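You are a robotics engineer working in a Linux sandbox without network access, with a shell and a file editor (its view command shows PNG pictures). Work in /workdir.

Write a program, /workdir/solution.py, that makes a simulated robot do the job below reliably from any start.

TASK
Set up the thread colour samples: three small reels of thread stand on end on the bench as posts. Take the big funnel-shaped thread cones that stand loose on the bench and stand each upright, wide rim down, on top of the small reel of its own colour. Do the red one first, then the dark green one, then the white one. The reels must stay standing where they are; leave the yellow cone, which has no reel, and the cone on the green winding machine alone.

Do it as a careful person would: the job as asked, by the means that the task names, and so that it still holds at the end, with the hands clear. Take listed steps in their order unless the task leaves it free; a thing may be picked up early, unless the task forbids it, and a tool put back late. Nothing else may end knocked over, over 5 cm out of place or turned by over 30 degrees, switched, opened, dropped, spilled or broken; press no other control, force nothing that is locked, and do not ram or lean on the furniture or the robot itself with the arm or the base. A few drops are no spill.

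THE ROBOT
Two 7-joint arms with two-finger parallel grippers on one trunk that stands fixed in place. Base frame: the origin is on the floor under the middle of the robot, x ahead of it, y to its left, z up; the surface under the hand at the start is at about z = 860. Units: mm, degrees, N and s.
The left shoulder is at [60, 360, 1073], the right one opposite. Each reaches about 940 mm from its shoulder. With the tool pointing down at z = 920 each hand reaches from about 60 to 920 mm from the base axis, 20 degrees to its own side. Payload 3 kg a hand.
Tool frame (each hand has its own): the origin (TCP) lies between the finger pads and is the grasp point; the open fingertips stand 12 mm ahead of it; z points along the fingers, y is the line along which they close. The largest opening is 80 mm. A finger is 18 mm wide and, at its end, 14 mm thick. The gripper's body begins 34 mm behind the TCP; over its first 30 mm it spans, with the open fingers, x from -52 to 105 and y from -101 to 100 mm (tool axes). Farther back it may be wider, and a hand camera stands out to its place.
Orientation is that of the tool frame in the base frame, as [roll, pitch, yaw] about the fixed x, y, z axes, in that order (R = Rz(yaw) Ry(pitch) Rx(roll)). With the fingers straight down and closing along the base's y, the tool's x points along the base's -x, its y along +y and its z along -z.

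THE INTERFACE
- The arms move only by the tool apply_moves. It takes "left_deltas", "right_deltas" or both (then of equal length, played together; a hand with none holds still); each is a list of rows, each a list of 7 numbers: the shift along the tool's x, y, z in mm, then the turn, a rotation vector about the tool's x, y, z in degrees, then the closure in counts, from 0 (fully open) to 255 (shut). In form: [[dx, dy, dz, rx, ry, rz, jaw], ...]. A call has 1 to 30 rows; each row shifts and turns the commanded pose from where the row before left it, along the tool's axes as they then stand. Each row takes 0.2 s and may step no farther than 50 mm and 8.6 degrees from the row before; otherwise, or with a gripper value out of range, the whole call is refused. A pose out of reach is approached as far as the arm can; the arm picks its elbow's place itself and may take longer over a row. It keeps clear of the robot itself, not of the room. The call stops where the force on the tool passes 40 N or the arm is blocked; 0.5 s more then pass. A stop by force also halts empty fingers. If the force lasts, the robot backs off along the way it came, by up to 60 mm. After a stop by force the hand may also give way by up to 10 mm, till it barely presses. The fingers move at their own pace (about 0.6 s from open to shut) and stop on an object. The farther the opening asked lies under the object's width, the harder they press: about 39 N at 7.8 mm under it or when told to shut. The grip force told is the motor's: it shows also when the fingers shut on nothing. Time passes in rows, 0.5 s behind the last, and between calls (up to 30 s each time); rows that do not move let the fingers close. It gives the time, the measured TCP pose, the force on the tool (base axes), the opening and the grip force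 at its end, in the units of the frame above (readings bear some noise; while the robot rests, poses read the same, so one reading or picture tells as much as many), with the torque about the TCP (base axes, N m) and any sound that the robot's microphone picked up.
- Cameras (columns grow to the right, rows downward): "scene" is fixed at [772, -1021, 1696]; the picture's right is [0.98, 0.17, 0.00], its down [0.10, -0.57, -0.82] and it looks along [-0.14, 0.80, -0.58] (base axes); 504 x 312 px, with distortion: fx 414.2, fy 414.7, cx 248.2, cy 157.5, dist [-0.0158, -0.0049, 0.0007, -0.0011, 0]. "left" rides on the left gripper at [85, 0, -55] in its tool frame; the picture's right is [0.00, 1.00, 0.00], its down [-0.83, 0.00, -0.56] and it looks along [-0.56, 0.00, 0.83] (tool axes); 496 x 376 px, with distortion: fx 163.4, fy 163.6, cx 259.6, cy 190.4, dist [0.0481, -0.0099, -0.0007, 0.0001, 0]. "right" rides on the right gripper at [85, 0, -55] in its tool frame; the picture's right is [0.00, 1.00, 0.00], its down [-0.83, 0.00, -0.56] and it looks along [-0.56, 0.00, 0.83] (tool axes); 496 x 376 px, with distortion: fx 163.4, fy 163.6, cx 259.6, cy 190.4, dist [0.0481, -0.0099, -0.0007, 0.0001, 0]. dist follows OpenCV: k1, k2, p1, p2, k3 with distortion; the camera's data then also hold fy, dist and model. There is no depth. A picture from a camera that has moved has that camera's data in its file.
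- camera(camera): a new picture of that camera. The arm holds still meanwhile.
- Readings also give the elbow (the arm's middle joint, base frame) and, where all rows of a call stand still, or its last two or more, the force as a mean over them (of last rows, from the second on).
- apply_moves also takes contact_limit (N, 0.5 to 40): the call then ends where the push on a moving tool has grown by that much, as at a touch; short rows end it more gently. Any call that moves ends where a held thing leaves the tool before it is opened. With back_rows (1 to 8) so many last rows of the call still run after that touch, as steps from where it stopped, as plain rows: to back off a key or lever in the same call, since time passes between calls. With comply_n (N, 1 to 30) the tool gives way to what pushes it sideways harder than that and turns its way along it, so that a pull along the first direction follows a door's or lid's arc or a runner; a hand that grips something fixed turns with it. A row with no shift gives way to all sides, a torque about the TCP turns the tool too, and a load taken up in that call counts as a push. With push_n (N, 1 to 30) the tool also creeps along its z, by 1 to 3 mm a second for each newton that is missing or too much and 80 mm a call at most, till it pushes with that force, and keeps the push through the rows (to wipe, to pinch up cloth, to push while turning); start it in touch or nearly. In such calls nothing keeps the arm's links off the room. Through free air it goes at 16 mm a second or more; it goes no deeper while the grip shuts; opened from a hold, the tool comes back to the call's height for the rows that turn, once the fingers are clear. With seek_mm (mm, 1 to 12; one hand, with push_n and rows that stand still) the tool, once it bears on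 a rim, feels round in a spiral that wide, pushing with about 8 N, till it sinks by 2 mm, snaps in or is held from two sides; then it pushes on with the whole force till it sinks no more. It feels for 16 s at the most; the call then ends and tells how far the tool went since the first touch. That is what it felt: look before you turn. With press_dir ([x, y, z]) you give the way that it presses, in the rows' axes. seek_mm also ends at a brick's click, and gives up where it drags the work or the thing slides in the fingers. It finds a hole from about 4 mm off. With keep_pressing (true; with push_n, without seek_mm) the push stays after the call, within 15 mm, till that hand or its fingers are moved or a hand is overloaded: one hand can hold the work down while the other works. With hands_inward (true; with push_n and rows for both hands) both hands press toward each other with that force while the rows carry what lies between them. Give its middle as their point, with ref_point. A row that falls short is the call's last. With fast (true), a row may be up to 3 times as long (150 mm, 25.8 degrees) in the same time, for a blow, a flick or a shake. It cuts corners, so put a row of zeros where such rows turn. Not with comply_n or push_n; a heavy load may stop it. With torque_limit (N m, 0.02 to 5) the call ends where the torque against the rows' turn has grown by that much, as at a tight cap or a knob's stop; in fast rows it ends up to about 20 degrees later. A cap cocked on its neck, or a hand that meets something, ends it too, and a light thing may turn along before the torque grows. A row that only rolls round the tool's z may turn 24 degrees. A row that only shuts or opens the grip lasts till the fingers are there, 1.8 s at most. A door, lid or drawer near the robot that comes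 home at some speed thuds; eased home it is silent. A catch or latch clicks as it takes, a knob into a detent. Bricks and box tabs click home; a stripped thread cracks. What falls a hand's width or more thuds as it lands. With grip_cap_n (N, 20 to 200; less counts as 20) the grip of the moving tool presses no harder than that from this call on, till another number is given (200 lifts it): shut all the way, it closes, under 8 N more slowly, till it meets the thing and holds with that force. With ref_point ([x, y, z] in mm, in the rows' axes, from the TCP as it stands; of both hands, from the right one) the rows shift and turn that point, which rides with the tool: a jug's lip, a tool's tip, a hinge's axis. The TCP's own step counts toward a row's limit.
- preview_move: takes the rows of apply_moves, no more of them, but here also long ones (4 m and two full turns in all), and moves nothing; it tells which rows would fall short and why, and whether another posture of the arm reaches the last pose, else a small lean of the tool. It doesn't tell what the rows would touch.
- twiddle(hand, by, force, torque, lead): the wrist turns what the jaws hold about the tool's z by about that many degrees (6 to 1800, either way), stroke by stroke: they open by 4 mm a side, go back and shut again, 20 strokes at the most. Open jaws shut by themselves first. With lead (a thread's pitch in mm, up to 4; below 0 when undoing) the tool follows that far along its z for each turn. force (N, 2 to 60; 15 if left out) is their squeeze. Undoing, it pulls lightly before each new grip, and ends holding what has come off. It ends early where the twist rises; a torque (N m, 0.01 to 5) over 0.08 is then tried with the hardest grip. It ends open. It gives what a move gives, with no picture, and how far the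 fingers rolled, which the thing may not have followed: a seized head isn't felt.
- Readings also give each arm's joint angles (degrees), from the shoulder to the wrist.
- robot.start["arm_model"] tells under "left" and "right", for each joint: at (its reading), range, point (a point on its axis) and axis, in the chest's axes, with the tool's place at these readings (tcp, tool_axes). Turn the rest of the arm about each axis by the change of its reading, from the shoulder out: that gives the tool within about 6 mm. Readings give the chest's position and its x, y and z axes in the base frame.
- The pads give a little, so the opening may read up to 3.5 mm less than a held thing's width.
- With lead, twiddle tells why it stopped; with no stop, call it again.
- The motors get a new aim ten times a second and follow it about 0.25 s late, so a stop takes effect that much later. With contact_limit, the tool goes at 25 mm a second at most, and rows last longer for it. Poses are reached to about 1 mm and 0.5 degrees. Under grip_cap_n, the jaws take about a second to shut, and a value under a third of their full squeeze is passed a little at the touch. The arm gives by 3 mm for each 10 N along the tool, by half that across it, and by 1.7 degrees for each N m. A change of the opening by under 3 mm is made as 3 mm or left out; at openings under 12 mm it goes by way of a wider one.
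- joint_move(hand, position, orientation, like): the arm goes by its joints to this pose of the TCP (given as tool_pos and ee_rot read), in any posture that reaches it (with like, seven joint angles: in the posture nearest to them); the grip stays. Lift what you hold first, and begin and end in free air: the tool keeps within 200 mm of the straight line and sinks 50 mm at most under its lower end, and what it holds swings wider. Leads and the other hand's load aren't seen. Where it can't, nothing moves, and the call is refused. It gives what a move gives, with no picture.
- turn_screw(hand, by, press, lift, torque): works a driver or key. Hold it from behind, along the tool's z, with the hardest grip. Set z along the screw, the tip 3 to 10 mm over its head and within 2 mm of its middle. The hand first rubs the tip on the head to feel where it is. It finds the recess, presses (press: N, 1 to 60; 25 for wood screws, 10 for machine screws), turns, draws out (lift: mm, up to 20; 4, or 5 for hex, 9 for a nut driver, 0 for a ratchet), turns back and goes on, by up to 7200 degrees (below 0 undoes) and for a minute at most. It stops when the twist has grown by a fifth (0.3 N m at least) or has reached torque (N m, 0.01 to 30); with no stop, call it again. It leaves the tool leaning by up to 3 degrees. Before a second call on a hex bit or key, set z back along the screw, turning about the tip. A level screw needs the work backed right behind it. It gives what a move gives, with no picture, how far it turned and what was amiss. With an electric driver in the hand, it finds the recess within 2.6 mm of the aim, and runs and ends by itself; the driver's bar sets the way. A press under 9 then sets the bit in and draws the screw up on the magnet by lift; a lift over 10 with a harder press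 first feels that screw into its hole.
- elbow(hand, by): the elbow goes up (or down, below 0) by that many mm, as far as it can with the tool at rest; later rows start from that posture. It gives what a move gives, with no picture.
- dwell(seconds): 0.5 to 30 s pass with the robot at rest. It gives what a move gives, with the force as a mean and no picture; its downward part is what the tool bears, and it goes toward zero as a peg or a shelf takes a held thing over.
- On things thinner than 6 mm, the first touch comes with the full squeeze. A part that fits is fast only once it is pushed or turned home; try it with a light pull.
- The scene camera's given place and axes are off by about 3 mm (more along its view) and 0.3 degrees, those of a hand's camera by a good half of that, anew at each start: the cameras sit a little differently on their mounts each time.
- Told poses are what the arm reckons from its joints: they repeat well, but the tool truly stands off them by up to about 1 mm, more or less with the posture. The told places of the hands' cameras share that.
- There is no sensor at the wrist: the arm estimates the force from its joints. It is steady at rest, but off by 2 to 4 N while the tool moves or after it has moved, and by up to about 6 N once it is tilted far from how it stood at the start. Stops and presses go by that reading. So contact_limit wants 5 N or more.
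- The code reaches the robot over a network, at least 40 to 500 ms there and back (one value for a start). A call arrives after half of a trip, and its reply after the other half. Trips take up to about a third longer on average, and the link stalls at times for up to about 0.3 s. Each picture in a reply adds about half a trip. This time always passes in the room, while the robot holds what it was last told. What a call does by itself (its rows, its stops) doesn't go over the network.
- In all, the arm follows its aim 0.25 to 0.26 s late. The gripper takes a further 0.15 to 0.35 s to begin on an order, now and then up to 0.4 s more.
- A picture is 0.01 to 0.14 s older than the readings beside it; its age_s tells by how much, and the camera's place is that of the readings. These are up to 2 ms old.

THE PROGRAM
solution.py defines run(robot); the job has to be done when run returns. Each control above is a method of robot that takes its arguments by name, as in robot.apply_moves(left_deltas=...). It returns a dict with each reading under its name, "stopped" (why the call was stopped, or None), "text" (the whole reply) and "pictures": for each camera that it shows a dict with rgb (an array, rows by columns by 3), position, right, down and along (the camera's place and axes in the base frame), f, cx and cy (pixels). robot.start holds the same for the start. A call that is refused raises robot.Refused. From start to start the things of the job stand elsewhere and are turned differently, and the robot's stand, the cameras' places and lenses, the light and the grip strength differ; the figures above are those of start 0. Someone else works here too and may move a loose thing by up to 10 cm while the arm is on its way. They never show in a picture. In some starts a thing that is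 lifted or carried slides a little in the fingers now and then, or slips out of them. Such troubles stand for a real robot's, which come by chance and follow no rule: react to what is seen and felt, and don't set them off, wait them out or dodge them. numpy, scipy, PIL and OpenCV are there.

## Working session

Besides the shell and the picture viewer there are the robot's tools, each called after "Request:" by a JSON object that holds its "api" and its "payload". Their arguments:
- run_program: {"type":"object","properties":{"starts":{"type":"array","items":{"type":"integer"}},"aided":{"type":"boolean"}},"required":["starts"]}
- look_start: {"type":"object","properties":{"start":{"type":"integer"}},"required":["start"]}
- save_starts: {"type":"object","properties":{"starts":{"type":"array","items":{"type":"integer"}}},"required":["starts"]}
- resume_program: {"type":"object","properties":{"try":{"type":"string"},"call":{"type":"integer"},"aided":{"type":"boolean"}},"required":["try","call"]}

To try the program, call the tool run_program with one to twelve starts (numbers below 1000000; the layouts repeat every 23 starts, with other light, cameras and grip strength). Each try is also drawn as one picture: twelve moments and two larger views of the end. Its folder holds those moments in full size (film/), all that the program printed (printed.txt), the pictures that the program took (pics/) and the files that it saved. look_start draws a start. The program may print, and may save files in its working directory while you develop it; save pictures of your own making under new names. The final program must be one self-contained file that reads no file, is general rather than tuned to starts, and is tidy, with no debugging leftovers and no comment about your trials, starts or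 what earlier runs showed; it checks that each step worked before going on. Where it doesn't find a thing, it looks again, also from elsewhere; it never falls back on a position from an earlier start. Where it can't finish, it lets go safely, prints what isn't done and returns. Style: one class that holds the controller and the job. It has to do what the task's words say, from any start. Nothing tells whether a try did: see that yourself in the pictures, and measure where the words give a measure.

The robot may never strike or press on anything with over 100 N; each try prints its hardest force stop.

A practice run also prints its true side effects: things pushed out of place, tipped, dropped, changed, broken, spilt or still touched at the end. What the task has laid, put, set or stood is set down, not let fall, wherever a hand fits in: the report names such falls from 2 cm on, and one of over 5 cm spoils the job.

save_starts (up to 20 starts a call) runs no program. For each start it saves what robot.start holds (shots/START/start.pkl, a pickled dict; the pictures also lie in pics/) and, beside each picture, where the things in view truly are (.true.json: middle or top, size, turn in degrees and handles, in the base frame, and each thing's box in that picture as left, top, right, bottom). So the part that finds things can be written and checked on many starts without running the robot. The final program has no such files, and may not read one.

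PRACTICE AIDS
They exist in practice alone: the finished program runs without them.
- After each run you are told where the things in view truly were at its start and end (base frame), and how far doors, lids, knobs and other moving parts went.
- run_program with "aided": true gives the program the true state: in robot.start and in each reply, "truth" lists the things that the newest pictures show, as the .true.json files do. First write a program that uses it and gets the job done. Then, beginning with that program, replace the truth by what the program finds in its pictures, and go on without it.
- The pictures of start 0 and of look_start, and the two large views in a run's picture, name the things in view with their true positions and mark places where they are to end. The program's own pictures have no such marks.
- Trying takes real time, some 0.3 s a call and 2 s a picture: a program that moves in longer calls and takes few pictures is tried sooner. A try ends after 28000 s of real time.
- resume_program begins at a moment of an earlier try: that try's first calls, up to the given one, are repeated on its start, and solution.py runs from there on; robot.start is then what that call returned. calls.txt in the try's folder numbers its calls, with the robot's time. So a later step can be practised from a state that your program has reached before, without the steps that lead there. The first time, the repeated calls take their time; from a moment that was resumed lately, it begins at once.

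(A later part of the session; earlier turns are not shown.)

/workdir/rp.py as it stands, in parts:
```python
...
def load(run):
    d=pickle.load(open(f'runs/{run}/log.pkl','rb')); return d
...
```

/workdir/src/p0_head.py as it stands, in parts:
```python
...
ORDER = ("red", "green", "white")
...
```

View /workdir/runs/005_start2/film.png

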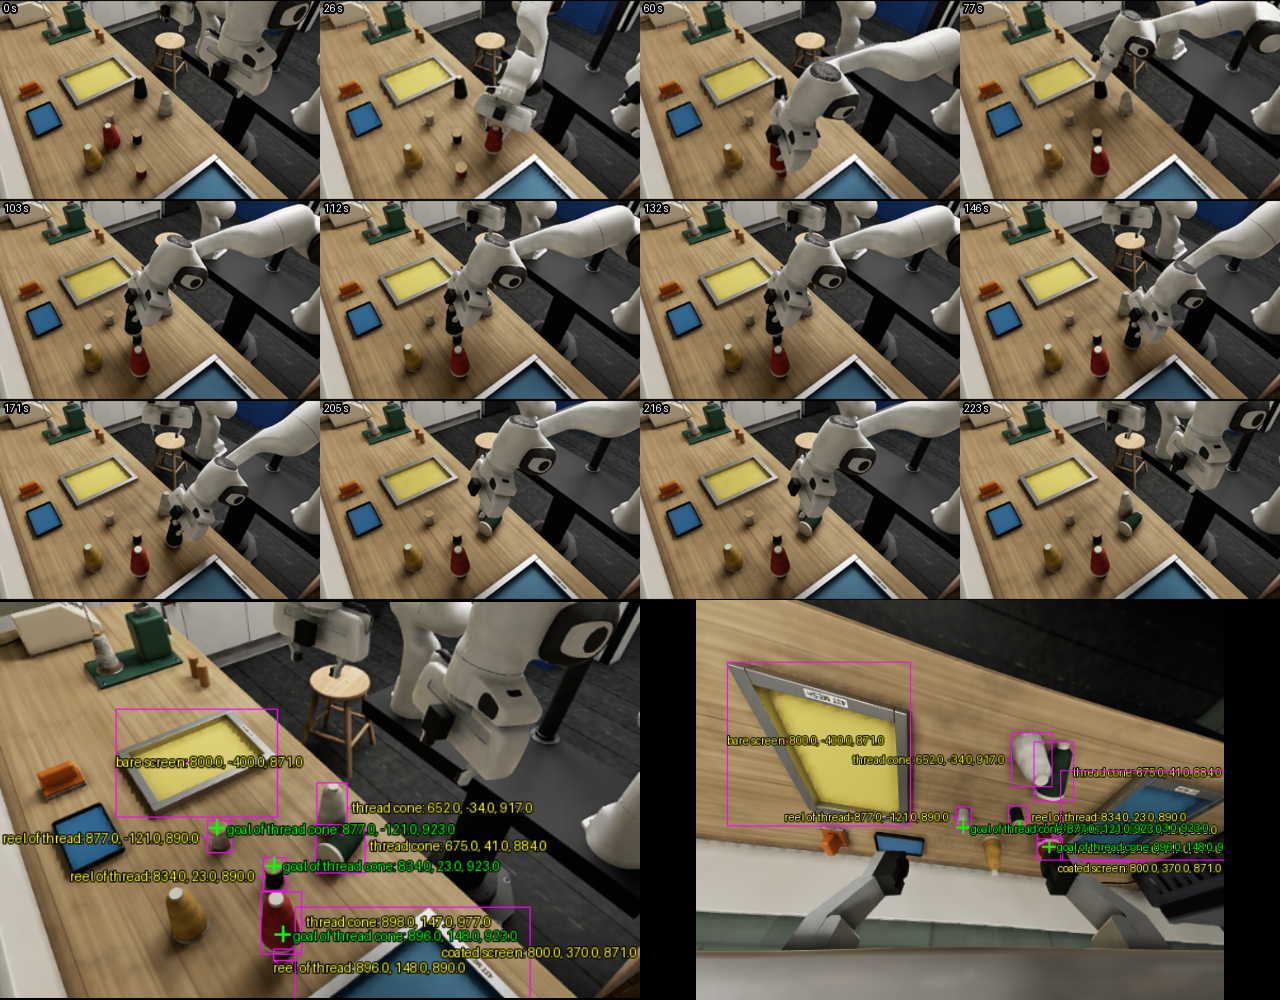

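```bash
cd /workdir && sed -n 48,70p runs/005_start2/printed.txt | cut -c1-200; echo ....; sed -n 104,140p runs/005_start2/printed.txt | cut -c1-200; echo; echo START4; head -n 110 runs/005_start4/printed.txt | cut -c1-200 | sed -n 20,110p
```

```text
PLAN green left tilt 27 via None
    77.1 l rows 16 [686.3, -182.5, 1006.7] [179.8, 27.2, 139.1] q[37, 43, 5, 74, -5, 36, 3] w79.8 F[0.7, -0.5, 0.8] 
LOOK17 l ok cg(-1,-0,0) 0.97/1.0 rw(76,277,19) 0.98/1.0 
    78.6 l rows  1 [685.5, -181.8, 992.8] [-179.5, 26.8, 139.4] q[37, 44, 5, 74, -5, 35, 3] w79.8 F[1.8, -1.3, 1.1] 
    81.2 l rows  9 [686.4, -181.7, 947.4] [-180.0, 27.1, 138.9] q[37, 47, 5, 75, -6, 31, 3] w79.8 F[1.2, -0.9, 1.3] 
LOOK18 l ok cg(-1,-0,0) 0.87/1.0 rw(76,278,19) 0.95/1.0 
    83.5 l rows  1 [686.3, -181.6, 947.7] [179.9, 27.0, 138.8] q[37, 47, 5, 75, -6, 31, 3] w43.2 F[1.1, -1.0, 1.2] 
LOOK19 l ok cg(-5,4,-3)t2/0 HELD 0.80/1.0 rw(77,278,19) 0.97/1.0 
    85.3 l rows  3 [686.2, -182.1, 983.1] [179.9, 27.0, 138.8] q[37, 44, 5, 75, -6, 34, 3] w43.2 F[0.6, -0.5, -2.0] 
LOOK20 l ok cg(-6,5,-3)t4/0 HELD 0.78/1.0 rw(77,278,19) 0.98/1.0 
    90.3 l rows 17 [837.5, 19.2, 1049.6] [179.4, 30.5, 162.0] q[26, 44, -3, 66, -3, 39, 8] w43.2 F[0.5, -1.8, -0.8] 
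LOOK21 l/s ok cr(-1,1,0) 0.98/1.8 cg(-2,1,4)t3/4 HELD 0.89/2.0 cy[1012,10,860] 1.00/1.0 cw(-0,0,0) 0.92/0.6 rr(1,0,0) 0.96/0.8 rg(-1,-1,0) 0.91/1.4 rw(0,-1,0) 0.94/1.9 
    93.4 l rows  6 [834.7, 21.9, 1017.7] [-179.6, 27.6, 162.5] q[25, 46, -2, 66, -2, 40, 8] w41.6 F[0.1, -1.4, -0.6] 
LOOK22 l/s ok cr(-1,1,0) 1.00/1.8 cg(-3,2,10)t1/0 HELD 0.87/1.5 cy[1012,10,860] 1.00/1.0 rr(1,1,0) 0.97/0.9 rg(0,-1,0) 0.80/1.1 rw(0,-2,0) 0.93/1.9 
    95.2 l rows  1 [836.4, 21.1, 1014.3] [-179.9, 28.8, 162.3] q[25, 46, -2, 67, -3, 38, 8] w41.6 F[0.6, -0.3, 1.1] 
    96.8 l rows 14 [836.4, 21.2, 1014.2] [-179.8, 28.8, 162.4] q[25, 46, -2, 67, -3, 38, 8] w41.6 F[0.6, -0.6, 0.6] stopped in row 4 (left hand): the force on the tool changed by as much as w
    98.4 l rows 14 [836.4, 21.1, 1014.2] [-179.8, 28.8, 162.4] q[25, 46, -2, 67, -3, 38, 8] w41.6 F[0.8, -0.7, 0.6] stopped in row 4 (left hand): the force on the tool changed by as much as w
LOOK23 l ok cr(-2,1,0) 1.00/1.0 cg(-5,1,10)t3/0 HELD 0.85/1.0 rr(2,1,0) 0.99/0.8 rg(1,-1,0) 0.88/0.5 rw(0,-2,0) 0.94/1.0 
   100.1 l rows  3 [836.2, 21.3, 1041.7] [-179.8, 28.7, 162.4] q[25, 45, -2, 65, -2, 41, 8] w41.6 F[1.2, 0.0, -1.9] 
LOOK24 l ok cr(-1,1,0) 0.98/1.0 cg(-5,1,11)t3/0 HELD 0.86/1.0 rr(2,1,0) 0.98/0.7 rg(0,-1,0) 0.80/0.7 rw(1,-2,0) 0.94/1.0 
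   102.2 l rows  3 [836.6, 22.4, 1042.1] [-179.7, 32.0, 162.4] q[25, 43, -2, 70, -3, 35, 8] w41.6 F[1.5, -0.8, -1.7] 
LOOK25 l/s CHANGED cr(-1,2,0) 0.99/1.8 cg(-5,2,9)t2/3 HELD 0.89/1.9 cy[1012,10,860] 0.99/1.0 rr(2,1,0) 0.96/0.8 rw(1,-3,0) 0.93/1.9 MISSING [('reel', 'green')]
LOOK26 l/r/s ok cr(-1,2,0) 0.99/1.9 cg(-5,1,10)t2/3 HELD 0.90/2.9 cy[1011,10,860] 0.96/2.0 cw(-1,1,0) 0.96/1.3 rr(2,1,0) 0.92/0.9 rg(-0,-0,0) 0.74/2.0 rw(1,-2,0) 0.95/2.5 
....
   158.8 l rows  4 [724.7, 109.3, 958.8] [-179.1, 30.3, 162.8] q[21, 26, -1, 112, -2, 12, 5] w41.6 F[2.0, -0.2, -1.6] 
LOOK43 l/s ok cr(1,2,0) 0.97/1.0 cg(-6,2,11)t1/1 HELD 0.90/2.0 cy[1011,12,860] 1.00/1.0 cw(-0,1,0) 0.91/1.3 rr(3,0,0) 0.93/1.0 rg(0,-0,0) 0.91/0.7 rw(0,-3,0) 0.90/1.9 
   160.8 l rows  2 [725.6, 109.0, 954.9] [-178.7, 30.2, 162.9] q[21, 26, 0, 112, -2, 12, 5] w41.6 F[0.5, -0.9, 2.7] 
   162.3 l rows 14 [725.5, 109.1, 954.8] [-178.9, 30.4, 162.8] q[21, 26, 0, 112, -2, 11, 5] w41.6 F[0.8, -0.3, -0.8] stopped in row 4 (left hand): the force on the tool changed by as much as w
   163.8 l rows 14 [725.1, 109.2, 954.9] [-178.7, 30.3, 162.9] q[21, 26, 0, 112, -2, 11, 5] w41.6 F[0.4, 0.1, -0.4] stopped in row 4 (left hand): the force on the tool changed by as much as w
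LOOK44 l ok cg(-0,-1,-3)t2/1 HELD 0.89/1.0 rr(4,0,0) 0.95/1.0 rw(1,-3,0) 0.90/1.0 
   165.9 l rows  4 [725.5, 109.7, 994.9] [-178.6, 30.3, 162.9] q[20, 22, 0, 112, -2, 16, 4] w41.6 F[1.5, -1.2, -3.3] 
LOOK45 l ok cr(1,2,0) 0.94/0.6 cg(-0,-1,-2)t3/1 HELD 0.84/1.0 cw(-0,1,0) 0.93/0.7 rr(4,-0,0) 0.95/1.0 rw(1,-3,0) 0.85/1.0 
   168.0 l rows  3 [720.1, 111.0, 994.6] [-179.8, 27.4, 162.5] q[21, 22, -1, 111, -3, 20, 6] w41.6 F[1.9, -1.4, -1.9] 
LOOK46 l/s ok cr(1,2,0) 0.98/1.2 cg(-1,0,1)t3/3 HELD 0.92/2.0 cy[1011,12,860] 1.00/1.0 cw(-1,2,0) 0.94/1.9 rr(4,0,0) 0.94/1.0 rg(0,-0,0) 0.91/0.8 rw(1,-3,0) 0.88/1.9 
   170.9 l rows  5 [719.5, 110.0, 967.4] [-179.9, 30.0, 162.4] q[22, 24, -2, 113, -4, 13, 7] w41.6 F[1.7, 0.0, 0.1] 
LOOK47 l/s ok cr(2,2,0) 0.98/1.0 cg(-1,-0,-1)t2/0 HELD 0.94/2.0 cy[1011,12,860] 1.00/1.0 cw(-1,2,0) 0.91/1.5 rr(4,0,0) 0.94/1.0 rg(1,-0,0) 0.90/1.0 rw(1,-3,0) 0.88/1.9 
   172.8 l rows  2 [720.7, 110.2, 963.1] [-179.7, 28.1, 162.5] q[21, 25, -1, 112, -3, 16, 6] w41.6 F[1.4, -0.9, 0.3] 
   175.5 l rows 14 [720.1, 109.9, 955.3] [-179.9, 28.4, 162.4] q[22, 25, -1, 112, -4, 14, 6] w41.6 F[0.6, -0.7, 1.4] stopped in row 9 (left hand): the force on the tool changed by as much as w
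   177.1 l rows  9 [719.9, 110.0, 954.8] [-179.9, 28.4, 162.4] q[22, 25, -1, 112, -4, 14, 6] w41.6 F[0.9, -0.5, 0.2] stopped in row 4 (left hand): the force on the tool changed by as much as w
LOOK48 l ok cg(-1,0,-2)t2/0 HELD 0.88/1.0 rr(5,-0,0) 0.95/1.0 rw(1,-3,0) 0.87/1.0 
   178.9 l rows  1 [720.3, 110.0, 955.1] [-179.8, 28.4, 162.4] q[22, 25, -1, 112, -4, 14, 6] w79.6 F[0.9, -0.4, 1.2] 
   180.7 l rows  5 [720.4, 110.0, 1013.0] [-179.8, 28.4, 162.4] q[21, 20, -1, 111, -3, 21, 6] w79.6 F[1.4, -0.2, 0.7] 
LOOK49 l ok cr(2,2,0) 1.00/1.0 cg(-1,-1,0) 0.99/1.0 cy[1012,12,860] 0.96/1.0 cw(-1,2,0) 0.90/1.0 rr(5,-0,0) 0.96/1.0 rg(1,-1,0) 0.86/0.8 rw(1,-3,0) 0.90/1.0 
   183.3 l rows  7 [721.0, 110.9, 1090.3] [-179.8, 28.4, 162.5] q[21, 14, 0, 106, -3, 31, 5] w79.6 F[1.0, -0.4, -0.8] 
LOOK50 l/r/s ok cr(1,1,0) 1.00/2.8 cg(-1,-1,0) 1.00/3.0 cy[1012,12,860] 0.97/3.0 cw(-2,1,0) 0.91/3.0 rr(4,0,0) 0.95/1.6 rg(1,-0,0) 0.90/2.7 rw(0,-2,0) 0.95/2.9 
PLAN green left tilt 27 via None
   186.9 r rows  7 [559.9, -400.2, 1200.7] [180.0, 15.2, -135.1] q[1, -17, -9, 120, 10, 67, -56] w79.8 F[-0.2, -0.6, -0.1] 
   188.8 l rows  4 [719.8, 109.1, 1005.2] [-179.8, 26.8, 159.6] q[20, 21, 1, 110, -1, 22, 1] w79.6 F[0.9, -0.7, 1.4] 
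LOOK51 l ok cr(2,1,0) 1.00/0.8 cg(-1,-1,0) 0.98/1.0 cy[1011,12,860] 0.87/1.0 cw(-2,1,0) 0.88/1.0 rr(4,0,0) 0.96/1.0 rg(1,-1,0) 0.90/0.6 rw(-0,-2,0) 0.89/1.0 
   190.2 l rows  1 [720.4, 109.5, 994.2] [-179.8, 26.8, 159.1] q[19, 22, 2, 110, -1, 21, 0] w79.6 F[0.4, -1.2, 0.8] 
   192.9 l rows 10 [719.9, 109.5, 947.7] [179.6, 26.9, 158.9] q[20, 26, 1, 111, -2, 16, 1] w79.6 F[1.2, -0.6, 1.4] 
LOOK52 l ok cr(2,1,0) 0.96/0.6 cg(-1,-0,0) 0.87/1.0 rr(5,0,0) 0.98/1.0 
   195.4 l rows  1 [720.0, 109.6, 947.7] [179.7, 26.9, 158.9] q[20, 26, 1, 111, -2, 16, 1] w43.4 F[1.3, -0.5, 1.4] 
LOOK53 l ok cg(0,-0,-2)t1/0 HELD 0.84/1.0 rr(5,0,0) 0.95/1.0 rw(0,-2,0) 0.90/1.0 
   197.3 l rows  3 [720.0, 109.8, 982.8] [179.7, 26.9, 158.9] q[20, 23, 1, 111, -2, 20, 1] w43.4 F[1.5, -1.5, -2.4] 
LOOK54 l ok cg(-2,1,-2)t6/0 HELD 0.88/1.0 cw(-2,1,0) 0.92/0.9 rr(5,-0,0) 0.95/1.0 rw(0,-2,0) 0.78/1.0 
   200.2 l rows 15 [772.3, 71.5, 1029.6] [-179.7, 24.6, 160.9] q[22, 30, 1, 90, -2, 35, 5] w20.8 F[0.6, -0.8, 0.3] stopped in row 8 (left hand): the held thing left the tool; the commanded p
The green cone: the cone slipped out of the fingers.
   201.8 l rows  1 [772.1, 71.6, 1029.6] [-179.7, 24.8, 160.9] q[22, 30, 1, 91, -2, 35, 5] w79.6 F[0.8, -0.9, 0.3] 
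   203.8 l rows  6 [771.8, 72.0, 1089.8] [-179.7, 24.7, 160.9] q[21, 27, 1, 86, -2, 42, 4] w79.6 F[1.7, -1.2, -1.4] 
LOOK55 l/r/s CHANGED cr(1,1,0) 1.00/2.8 cg(-2,-1,1)t98/97 0.44/2.1 cy[1012,12,860] 0.97/3.0 cw(-1,0,0) 0.96/1.2 rr(4,1,0) 0.94/1.1 rg(1,-0,0) 0.91/2.1 rw(0,-2,0) 0.96/2.5 

START4
    37.2 l rows 14 [714.4, 87.3, 1008.7] [179.9, 21.7, 145.1] q[7, 23, 16, 105, -2, 32, -12] w44.9 F[3.7, 0.9, 1.5] stopped in row 9 (left hand): the force on the tool changed by as much as w
    39.1 l rows  9 [714.7, 87.0, 1008.5] [179.9, 21.7, 145.1] q[7, 23, 16, 105, -2, 32, -12] w44.9 F[3.0, 0.2, 2.2] stopped in row 5 (left hand): the force on the tool changed by as much as w
LOOK7 l ok cr(1,-2,0)t1/1 HELD 0.99/1.0 cy[964,35,860] 0.91/0.8 rw(-0,0,0) 0.94/1.0 
    41.4 l rows  1 [714.7, 87.0, 1008.5] [179.9, 21.7, 145.1] q[7, 23, 16, 105, -2, 32, -12] w79.9 F[3.0, 0.2, 1.4] 
    43.3 l rows  5 [714.4, 87.9, 1066.5] [179.9, 21.7, 145.1] q[6, 19, 17, 102, -1, 39, -12] w79.9 F[1.0, 0.2, 0.1] 
LOOK8 l ok cr(-0,-1,0) 1.00/1.0 cy[964,34,860] 0.99/1.0 rw(0,-0,0) 0.98/1.0 
PLAN green right tilt 33 via None
    47.5 l rows 11 [558.2, 399.8, 1199.2] [180.0, 15.2, 135.2] q[-11, -17, 2, 121, 14, 68, -58] w79.9 F[1.3, 0.7, 1.1] 
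    51.0 r rows 11 [540.3, -188.1, 1005.9] [179.7, 32.9, -160.6] q[6, -9, 16, 153, 16, 3, -12] w79.9 F[1.4, -1.8, 1.5] 
LOOK9 r ok cr(-1,-1,0) 0.96/0.8 cg(0,0,0) 0.99/1.0 cy[963,35,860] 0.94/1.0 cw(-1,1,0) 0.83/1.0 rr(0,-1,0) 0.97/1.0 rg(1,-0,0) 0.83/0.6 rw(-0,0,0) 1.00/1.0 
    53.0 r rows  1 [540.6, -186.1, 993.1] [-179.8, 33.3, -160.3] q[5, -7, 18, 153, 14, 0, -10] w79.9 F[-1.0, -1.4, 1.1] 
    55.9 r rows 10 [538.9, -186.5, 948.3] [-179.9, 32.9, -159.9] q[8, 1, 16, 154, 18, -8, -14] w79.9 F[0.9, -1.1, 1.6] 
LOOK10 r ok cg(1,1,0) 0.82/1.0 cw(-1,0,0) 0.89/1.0 rr(-0,-1,0) 0.88/1.0 
    59.1 r rows  1 [539.0, -186.4, 948.4] [-179.9, 32.8, -160.0] q[8, 1, 16, 154, 18, -8, -14] w44.2 F[0.5, -1.3, 1.6] 
LOOK11 r ok cr(-2,-0,0) 0.80/1.0 cg(0,1,-1)t2/0 HELD 0.81/1.0 cw(-0,0,0) 0.88/1.0 rr(-0,-0,0) 0.98/1.0 
    61.6 r rows  3 [539.2, -187.4, 983.5] [-179.9, 32.8, -160.0] q[6, -5, 17, 154, 15, -1, -12] w44.2 F[-1.0, 0.4, -1.9] 
LOOK12 r ok cr(-2,0,0) 0.96/1.0 cg(0,1,-1)t1/0 HELD 0.80/1.0 cw(-1,0,0) 0.80/1.0 rr(-0,0,0) 0.97/1.0 
    68.5 r rows 24 [880.7, -61.0, 1046.9] [179.7, 33.4, -160.0] q[8, 52, 22, 57, -23, 40, 9] w43.5 F[0.2, 0.2, -0.8] 
LOOK13 r/s CHANGED cr(-2,0,0) 0.98/1.0 cg(-1,2,-2)t1/0 HELD 0.90/2.0 cy[962,36,860] 0.99/1.7 cw(-1,1,0) 0.81/1.0 rg(0,1,0) 0.77/1.6 MISSING [('reel', 'red')]
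LOOK14 l/r/s ok cr(-1,-0,0) 0.97/2.0 cg(0,2,-2)t1/0 HELD 0.85/3.0 cy[961,36,860] 0.98/2.7 cw(-0,0,0) 0.90/2.0 rr(3,-1,0) 0.78/1.0 rg(0,1,0) 0.74/2.1 rw(0,1,0) 0.80/0.8 
    74.1 r rows  3 [880.8, -60.5, 1050.1] [-179.4, 32.4, -159.6] q[8, 53, 22, 55, -23, 43, 9] w43.5 F[0.6, -0.7, -0.7] 
LOOK15 r/s CHANGED cr(-1,-0,0) 0.99/1.0 cg(-11,-3,-13)t1/1 HELD 0.83/2.0 cy[961,37,860] 0.99/1.7 cw(-0,1,0) 0.83/1.0 rg(1,2,0) 0.81/1.2 MISSING [('reel', 'red')]
LOOK16 l/r/s ok cr(-1,-0,0) 0.97/2.0 cg(-10,-3,-12)t1/1 HELD 0.78/3.0 cy[961,37,860] 0.99/2.7 cw(-0,0,0) 0.90/2.0 rr(3,-1,0) 0.78/1.0 rg(1,2,0) 0.81/1.8 rw(0,1,0) 0.80/0.9 
    80.1 r rows  3 [890.6, -57.2, 1061.1] [-179.8, 32.7, -159.8] q[10, 56, 22, 47, -23, 47, 8] w43.5 F[-1.0, -2.0, -3.0] 
LOOK17 r/s CHANGED cr(-1,-0,0) 0.98/1.0 cg(-10,-2,-11)t1/1 HELD 0.83/2.0 cy[960,37,860] 0.99/1.7 cw(-0,1,0) 0.81/1.0 rg(0,2,0) 0.91/1.5 MISSING [('reel', 'red')]
LOOK18 l/r/s ok cr(-0,-1,0) 0.97/2.0 cg(-8,-1,-10)t1/1 HELD 0.78/3.0 cy[960,37,860] 0.98/2.7 cw(-0,0,0) 0.90/2.0 rr(3,-1,0) 0.78/1.0 rg(0,2,0) 0.86/2.0 rw(0,1,0) 0.81/0.8 
    86.0 r rows  3 [889.9, -56.7, 1058.0] [-179.9, 32.0, -159.8] q[10, 57, 22, 46, -22, 48, 7] w43.5 F[-1.5, -1.6, -1.5] 
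LOOK19 r/s CHANGED cr(-0,-1,0) 0.98/1.0 cg(-9,-1,-9)t1/1 HELD 0.85/2.0 cy[960,37,860] 1.00/1.6 cw(-0,0,0) 0.81/1.0 rg(0,2,0) 0.89/1.5 MISSING [('reel', 'red')]
LOOK20 l/r/s ok cr(0,-1,0) 0.97/2.0 cg(-7,-0,-7)t0/1 HELD 0.82/3.0 cy[961,37,860] 0.98/2.7 cw(-0,0,0) 0.91/2.0 rr(2,-1,0) 0.79/0.9 rg(0,2,0) 0.86/2.0 rw(0,1,0) 0.82/0.9 
    91.9 r rows  3 [886.9, -58.1, 1055.8] [-179.8, 32.0, -159.8] q[9, 56, 22, 49, -22, 46, 8] w43.5 F[-0.5, -0.8, -0.7] 
LOOK21 r/s CHANGED cr(0,-1,0) 0.98/1.0 cg(-13,-4,-17)t2/1 HELD 0.82/2.0 cy[961,37,860] 1.00/1.7 cw(-0,0,0) 0.82/1.0 rg(1,2,0) 0.91/1.2 MISSING [('reel', 'red')]
LOOK22 l/r/s ok cr(0,-1,0) 0.97/2.0 cg(-12,-3,-16)t1/1 HELD 0.74/3.0 cy[961,37,860] 0.98/2.7 cw(-0,0,0) 0.91/2.0 rr(3,-1,0) 0.78/1.0 rg(1,2,0) 0.83/1.8 rw(0,2,0) 0.80/0.8 
    97.9 r rows  3 [893.5, -55.3, 1064.3] [-179.8, 32.8, -159.7] q[11, 58, 21, 44, -22, 48, 7] w43.5 F[-1.4, -0.6, -1.8] 
LOOK23 r/s CHANGED cr(0,-1,0) 0.98/1.0 cg(-13,-4,-16)t1/1 HELD 0.80/2.0 cy[961,37,860] 1.00/1.7 cw(-0,0,0) 0.80/1.0 rg(0,2,0) 0.89/1.4 MISSING [('reel', 'red')]
The green cone: the cone did not come to rest in its place.
LOOK24 l/r/s ok cr(1,-1,0) 0.97/2.0 cg(-11,-3,-15)t1/1 HELD 0.74/3.0 cy[961,37,860] 0.98/2.7 cw(-0,0,0) 0.90/2.0 rr(2,-1,0) 0.76/1.1 rg(0,2,0) 0.85/2.0 rw(0,2,0) 0.81/0.8 
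   105.3 r rows 10 [770.2, -43.5, 1002.6] [-179.5, 32.2, -144.3] q[-4, 37, 32, 94, -23, 24, 1] w43.5 F[0.1, 0.8, -1.4] 
LOOK25 r/s ok cr(-1,0,0) 0.96/2.0 cg(-9,-5,-8)t1/1 HELD 0.84/2.0 cy[960,37,860] 0.99/1.0 cw(-0,0,0) 0.83/1.0 rr(0,3,0) 0.88/1.5 rg(0,2,0) 0.89/1.8 rw(-1,2,0) 0.87/0.7 
   109.1 r rows  6 [767.3, -46.2, 971.7] [179.7, 33.5, -144.7] q[-4, 39, 30, 96, -24, 18, 1] w43.5 F[0.0, 0.7, -0.4] 
LOOK26 r/s ok cr(-1,-0,0) 0.98/2.0 cg(-9,-5,-10)t1/0 HELD 0.82/2.0 cy[960,37,860] 0.99/1.0 cw(-0,1,0) 0.83/1.0 rr(0,3,0) 0.86/1.6 rg(0,2,0) 0.85/1.8 rw(0,1,0) 0.83/0.6 
   111.8 r rows  1 [769.1, -45.8, 968.3] [-179.8, 32.6, -144.5] q[-3, 39, 30, 95, -25, 19, 1] w43.5 F[-0.4, -0.8, -0.3] 
   115.8 r rows 14 [768.7, -45.6, 950.4] [-179.8, 32.7, -144.5] q[-2, 41, 28, 96, -25, 17, 2] w43.5 F[0.3, -2.0, 2.7] stopped in row 14 (right hand): the force on the tool changed by as much as
   117.2 r rows  2 [769.2, -45.8, 950.3] [180.0, 32.8, -144.5] q[-2, 41, 29, 95, -25, 17, 2] w43.5 F[-1.2, -1.4, 5.5] 
   119.0 r rows  4 [769.2, -46.1, 995.6] [-179.8, 32.5, -144.5] q[-4, 37, 31, 95, -23, 22, 0] w43.5 F[0.1, 1.8, -2.5] 
LOOK27 r ok cr(-1,1,0) 0.90/1.0 cg(-10,-6,-11)t0/1 HELD 0.69/1.0 rr(0,3,0) 0.95/1.0 rg(1,2,0) 0.88/1.0 
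   122.2 r rows  6 [768.8, -45.3, 998.6] [-179.8, 32.6, -144.5] q[-4, 37, 31, 95, -23, 22, 0] w43.5 F[0.5, 0.7, -1.3] 
LOOK28 r/s ok cr(-2,1,0) 0.95/2.0 cg(-11,-5,-12)t0/1 HELD 0.82/2.0 cy[960,37,860] 0.99/1.0 cw(-0,1,0) 0.82/1.0 rr(0,3,0) 0.88/1.5 rg(1,2,0) 0.93/1.8 rw(-1,1,0) 0.84/0.7 
   125.6 r rows  4 [769.4, -44.5, 976.8] [-179.8, 32.6, -144.4] q[-3, 38, 30, 95, -24, 20, 1] w43.5 F[0.7, 0.1, 0.5] 
LOOK29 r/s ok cr(-1,1,0) 0.97/2.0 cg(-10,-6,-12)t0/1 HELD 0.81/2.0 cy[960,37,860] 0.99/1.0 cw(-0,1,0) 0.83/1.0 rr(0,3,0) 0.87/1.5 rg(1,2,0) 0.87/1.8 
   128.6 r rows  2 [769.4, -45.6, 969.6] [-179.3, 32.8, -144.2] q[-2, 39, 29, 95, -24, 19, 1] w43.5 F[1.0, -0.5, 0.0] 
   132.3 r rows 14 [769.5, -45.6, 950.6] [-179.3, 32.9, -144.2] q[-1, 40, 28, 95, -25, 17, 2] w43.5 F[0.9, 0.5, 1.6] 
   134.3 r rows  5 [769.1, -45.2, 998.8] [-179.3, 32.8, -144.2] q[-3, 36, 30, 95, -22, 22, 0] w43.5 F[0.1, -0.4, -2.3] 
LOOK30 r ok cr(-1,1,0) 0.92/1.0 cg(-11,-6,-14)t1/1 HELD 0.69/1.0 rr(0,4,0) 0.95/1.0 rg(1,2,0) 0.90/1.0 
   137.6 r rows  6 [770.8, -44.4, 1001.5] [-179.8, 32.6, -144.5] q[-4, 37, 31, 94, -22, 23, 0] w43.5 F[-1.5, -0.8, -2.0] 
LOOK31 r/s ok cr(-1,2,0) 0.96/2.0 cg(-11,-6,-15)t1/1 HELD 0.80/2.0 cy[960,37,860] 0.99/1.0 cw(-0,1,0) 0.82/1.0 rr(0,3,0) 0.88/1.5 rg(1,2,0) 0.90/1.8 rw(-2,2,0) 0.84/0.7 
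   141.1 r rows  4 [769.5, -43.7, 978.6] [-179.7, 33.2, -144.1] q[-3, 38, 30, 95, -23, 19, 0] w43.5 F[1.4, -1.0, 0.2] 
LOOK32 r/s ok cr(-1,1,0) 0.97/2.0 cg(-11,-7,-15)t0/0 HELD 0.80/2.0 cy[960,37,860] 0.99/1.0 cw(-0,2,0) 0.83/1.0 rr(0,3,0) 0.88/1.5 rg(1,2,0) 0.91/1.8 
   143.9 r rows  1 [770.6, -43.9, 973.1] [-179.5, 32.7, -144.0] q[-2, 39, 29, 95, -23, 20, 0] w43.5 F[-0.1, -0.9, 0.2] 
   147.7 r rows 14 [770.4, -43.7, 952.7] [-179.5, 32.7, -144.0] q[-1, 40, 28, 95, -24, 18, 1] w43.5 F[-0.1, -1.1, -0.2] 
   149.7 r rows  5 [770.6, -43.6, 1003.2] [-179.5, 32.6, -144.0] q[-3, 36, 31, 94, -22, 23, -1] w43.5 F[-0.1, 1.3, -2.4] 
LOOK33 r ok cr(-1,1,0) 0.93/1.0 cg(-8,-5,-6)t2/1 HELD 0.71/1.0 rr(0,3,0) 0.94/1.0 rg(1,2,0) 0.90/1.0 
   153.0 r rows  5 [766.8, -47.9, 993.3] [180.0, 34.3, -150.3] q[1, 35, 25, 97, -24, 18, 8] w43.5 F[0.5, -1.2, 0.0] 
LOOK34 r/s ok cr(-0,1,0) 0.99/2.0 cg(0,2,-7)t7/1 HELD 0.83/2.0 cy[960,37,860] 0.99/1.0 cw(-0,2,0) 0.83/1.0 rr(0,3,0) 0.89/1.5 rg(1,2,0) 0.87/1.8 rw(-2,2,0) 0.92/1.0 
   156.8 r rows  5 [762.3, -49.3, 992.7] [-179.4, 28.8, -150.0] q[1, 35, 26, 95, -22, 26, 7] w0.0 F[1.5, -0.8, 0.5] stopped in row 5 (right hand): the held thing left the tool; the commanded 
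While putting the cone back: the cone slipped out of the fingers.
   158.7 r rows  1 [762.4, -49.4, 992.8] [-179.5, 28.8, -150.1] q[1, 35, 26, 95, -22, 26, 7] w79.6 F[1.1, -0.9, 0.3] 
   161.5 r rows  9 [762.3, -49.8, 1089.8] [-179.5, 28.7, -150.1] q[-1, 28, 29, 90, -17, 37, 3] w79.6 F[1.2, 0.0, -0.7] 
LOOK35 l/r/s CHANGED cr(-1,1,0) 0.99/3.0 cg(-2,-1,1)t98/97 0.48/2.0 cy[960,37,860] 0.98/3.0 cw(-0,1,0) 0.91/2.0 rr(0,3,0) 0.87/1.5 rg(1,2,0) 0.88/2.3 rw(-1,1,0) 0.91/1.0 
PLAN green left tilt 38 via None
   167.8 r rows 13 [559.6, -400.0, 1200.1] [-180.0, 15.3, -134.8] q[-32, -18, 20, 120, 20, 69, -63] w79.6 F[0.6, 0.6, -1.0] 
   173.4 l rows 18 [669.4, -135.2, 939.9] [-179.9, -37.9, 41.1] q[34, 56, 23, 58, -59, 78, -72] w79.9 F[0.7, -0.9, 1.0] 
LOOK36 l CHANGED cg(-2,-1,1)t98/97 0.99/1.0 rg(1,2,0) 0.97/0.7 rw(-0,1,0) 0.93/0.5 MISSING [('reel', 'red')]
LOOK37 l/r/s ok cr(-1,1,0) 0.98/1.0 cg(-2,-1,1)t98/97 0.98/2.0 cy[960,36,860] 0.99/2.0 cw(0,1,0) 0.85/1.2 rg(1,3,0) 0.91/1.9 rw(0,1,0) 0.90/1.8 MISSING [('reel', 'red')]
   182.5 l rows 21 [600.2, 165.3, 1168.0] [-180.0, 10.2, 164.8] q[2, -4, 18, 112, 1, 62, 4] w79.9 F[1.6, -1.7, 2.0] 
   185.4 r rows  7 [600.2, -164.9, 1169.7] [179.9, 10.1, -165.2] q[-27, -6, 45, 111, 4, 63, 2] w79.6 F[-0.1, -0.3, 0.2] 
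LOOK38 l/r/s ok cr(-0,1,0) 0.98/3.0 cg(-2,-1,1)t98/97 0.98/2.8 cy[961,36,860] 0.98/3.0 cw(0,0,0) 0.88/3.0 rr(2,1,0) 0.87/1.3 rg(1,2,0) 0.88/2.6 rw(0,1,0) 0.96/2.6 
PLAN green left tilt 38 via None
   190.4 r rows  7 [560.6, -399.8, 1200.4] [179.9, 14.7, -134.8] q[-31, -17, 19, 120, 19, 70, -63] w79.6 F[0.0, -0.2, 0.8] 
   195.6 l rows 20 [668.8, -134.7, 939.9] [179.9, -37.8, 41.5] q[34, 56, 24, 58, -59, 78, -71] w79.9 F[1.8, 0.5, 2.5] 
LOOK39 l CHANGED cg(-2,-1,1)t98/97 0.99/1.0 rg(1,2,0) 0.97/0.6 rw(1,1,0) 0.92/0.5 MISSING [('reel', 'red')]
LOOK40 l/r/s ok cr(-0,1,0) 0.98/1.0 cg(-2,-1,1)t98/97 0.99/2.1 cy[961,36,860] 1.00/2.0 cw(0,0,0) 0.84/1.2 rg(1,3,0) 0.89/1.9 rw(1,1,0) 0.92/1.9 MISSING [('reel', 'red')]
   204.0 l rows 21 [602.0, 164.6, 1168.7] [-179.7, 9.9, 165.0] q[4, -4, 16, 111, 0, 63, 4] w79.9 F[2.2, 1.2, 0.6] 
   206.6 r rows  7 [599.3, -164.9, 1171.2] [-179.8, 10.5, -165.2] q[-29, -6, 47, 112, 4, 62, 2] w79.6 F[0.5, -1.2, 0.1] 
LOOK41 l/r/s ok cr(-0,0,0) 0.98/3.0 cg(-2,-1,1)t98/97 0.99/2.8 cy[961,36,860] 0.98/3.0 cw(0,0,0) 0.87/3.0 rr(2,1,0) 0.87/1.3 rg(1,2,0) 0.87/2.6 rw(1,1,0) 0.96/2.7 
PLAN green left tilt 38 via None
   211.5 r rows  7 [561.5, -400.1, 1199.7] [179.8, 15.2, -134.4] q[-31, -17, 20, 120, 20, 70, -64] w79.6 F[0.1, 0.8, 1.6] 
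   217.1 l rows 20 [668.4, -134.4, 938.1] [-179.9, -37.6, 41.3] q[35, 56, 23, 59, -58, 77, -72] w79.9 F[3.0, -0.7, 0.6] 
LOOK42 l CHANGED cg(-2,-1,1)t98/97 0.99/1.0 rg(2,2,0) 0.97/0.6 rw(1,1,0) 0.92/0.5 MISSING [('reel', 'red')]
LOOK43 l/r/s ok cr(-0,0,0) 0.98/1.0 cg(-2,-1,1)t98/97 0.99/2.0 cy[961,36,860] 1.00/2.0 cw(0,0,0) 0.84/1.2 rg(2,3,0) 0.88/2.0 rw(1,1,0) 0.91/1.8 MISSING [('reel', 'red')]
   225.3 l rows 20 [600.6, 164.8, 1171.2] [-179.9, 10.2, 165.0] q[2, -4, 18, 111, 1, 63, 4] w79.9 F[0.8, 0.3, 0.4] 
   228.0 r rows  7 [599.6, -165.3, 1168.7] [-179.9, 10.0, -165.2] q[-29, -6, 47, 111, 4, 63, 2] w79.6 F[0.4, -1.3, 0.0] 
```

```bash
cd /workdir && cat >> rp.py <<'EOF'
def match_truth(d):
    """label truth entries through the log by continuity; returns list of dict key->truth"""
    out=[]; last=None
    for e in d['log']:
        tr=[t for t in e['truth'] if t['name'] in('thread cone','reel of thread')]
        cur={}
        names=[t['name'][0] for t in tr]
        if names[:6]==['t','r']*3:
            for i,c in enumerate(ORDER): cur['cone',c]=tr[2*i]; cur['reel',c]=tr[2*i+1]
            if len(tr)>6: cur['cone','yellow']=tr[6]
        elif last:
            from itertools import combinations
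            keys=[(k,c) for c in ORDER for k in('cone','reel')]+[('cone','yellow')]
            best=None
            for sub in combinations(keys,len(tr)):
                if all(k[0][0]==('c' if n=='t' else 'r') for k,n in zip(sub,names)):
                    cost=sum(min(300,np.linalg.norm(np.subtract(t['centre'],last[k]['centre']))) if k in last else 150 for k,t in zip(sub,tr))
                    if best is None or cost<best[0]: best=cost,sub
            cur=dict(zip(best[1],tr))
        last={**(last or {}),**cur}; out.append(cur)
    return out
EOF
python3 - <<'EOF'
from rp import *
import glob
np.set_printoptions(precision=1,suppress=True)
for s in range(6):
    d=load(f'005_start{s}'); T=match_truth(d)
    prev=None
    for i,e in enumerate(d['log']):
        if not e['carrier']: prev=None; continue
        h=e['carrier']; r=e['readings']; k=('cone',e['load']['colour'])
        if k not in T[i]: continue
        t=T[i][k]
        F=Rotation.from_euler('xyz',r[h+'_ee_rot'],degrees=True).as_matrix()
        rel=(np.array(t['centre'])-r[h+'_tool_pos'])@F
        tt=np.degrees(np.arccos(-F[2,2]))
        cur=np.r_[rel,r[h+'_gripper_width']*3]
        if prev is None or np.abs(cur-prev).max()>1.8:
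            print(s,i,r['clock'],h[0],k[1],'rel',rel,'w',r[h+'_gripper_width'],'gf',r[h+'_grasp_force'],'tooltilt %.1f'%tt,'cone tilt',t['tilt'],'yaw',t['yaw'],'NEW' if prev is None else '')
            prev=cur
EOF
```

```text
1 3 16.6 l red rel [10.1 -0.9 29.1] w 44.9 gf 42.1 tooltilt 19.8 cone tilt 0 yaw 21.0 NEW
1 23 80.1 r green rel [13.3  0.3 28.4] w 43.8 gf 41.7 tooltilt 20.5 cone tilt 0 yaw -173.0 NEW
1 32 107.2 r green rel [13.3  0.5 29.2] w 43.5 gf 41.7 tooltilt 19.8 cone tilt 0 yaw -172.0 NEW
1 40 134.5 r white rel [11.1  0.6 28. ] w 43.2 gf 42.1 tooltilt 19.8 cone tilt 0 yaw -69.0 NEW
2 3 18.5 r red rel [21.9  0.2 22. ] w 44.8 gf 35.6 tooltilt 44.8 cone tilt 0 yaw -168.0 NEW
2 11 53.8 l red rel [13.5 -0.3 27.7] w 44.4 gf 36.0 tooltilt 27.1 cone tilt 0 yaw -171.0 NEW
2 13 59.5 l red rel [14.7  0.2 28.1] w 43.8 gf 33.2 tooltilt 26.5 cone tilt 1 yaw -169.0 
2 19 83.5 l green rel [13.2  0.1 27.7] w 43.2 gf 36.0 tooltilt 27.0 cone tilt 0 yaw -79.0 NEW
2 22 93.4 l green rel [16.5 -0.5 32.8] w 41.6 gf 30.1 tooltilt 27.6 cone tilt 0 yaw -54.0 
2 53 195.4 l green rel [12.9 -0.3 27.9] w 43.4 gf 36.1 tooltilt 26.9 cone tilt 0 yaw -54.0 NEW
3 4 21.3 l red rel [10.6 -0.5 29.7] w 44.4 gf 44.1 tooltilt 19.5 cone tilt 0 yaw 177.0 NEW
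3 5 24.0 l red rel [19.1 -1.  61.5] w 34.8 gf 40.5 tooltilt 19.8 cone tilt 1 yaw -174.0 
3 9 40.2 l red rel [12.2 -0.  27.6] w 43.2 gf 42.5 tooltilt 19.9 cone tilt 0 yaw -174.0 NEW
3 17 72.8 l green rel [12.  -0.3 28.7] w 45.2 gf 42.1 tooltilt 20.1 cone tilt 0 yaw 11.0 NEW
3 91 346.0 r white rel [ 8.1  0.2 30.2] w 44.0 gf 44.1 tooltilt 20.4 cone tilt 0 yaw -74.0 NEW
4 3 21.2 l red rel [10.6 -0.1 29.6] w 44.9 gf 28.0 tooltilt 20.1 cone tilt 0 yaw -20.0 NEW
4 11 59.1 r green rel [16.1  0.1 27. ] w 44.2 gf 27.9 tooltilt 32.8 cone tilt 0 yaw 83.0 NEW
4 13 68.5 r green rel [17.6 -0.6 29. ] w 43.5 gf 25.3 tooltilt 33.4 cone tilt 0 yaw 87.0 
4 55 301.5 l green rel [26.2  0.9 19.9] w 44.5 gf 28.0 tooltilt 42.9 cone tilt 97 yaw 135.0 NEW
4 75 406.0 l green rel [26.4 -0.3 20.3] w 44.2 gf 29.3 tooltilt 43.1 cone tilt 97 yaw 135.0 NEW
4 95 510.5 l green rel [26.6  0.7 20. ] w 44.2 gf 27.8 tooltilt 42.6 cone tilt 97 yaw 134.0 NEW
4 105 551.6 l green rel [25.5  0.3 23.6] w 43.9 gf 27.3 tooltilt 42.5 cone tilt 89 yaw 128.0 
4 115 614.5 l green rel [25.   0.7 19.5] w 44.5 gf 28.3 tooltilt 42.9 cone tilt 97 yaw 134.0 NEW
4 135 714.2 l green rel [26.9  0.4 19.2] w 44.2 gf 29.1 tooltilt 42.8 cone tilt 97 yaw 133.0 NEW
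5 3 16.9 l red rel [12.7 -0.5 29. ] w 43.4 gf 29.2 tooltilt 19.9 cone tilt 0 yaw 19.0 NEW
5 8 31.3 l red rel [10.4 -0.4 29.7] w 43.4 gf 30.1 tooltilt 19.9 cone tilt 0 yaw 18.0 NEW
5 13 46.9 l red rel [12.6 -0.2 28.9] w 43.4 gf 28.1 tooltilt 20.1 cone tilt 0 yaw 18.0 NEW
```

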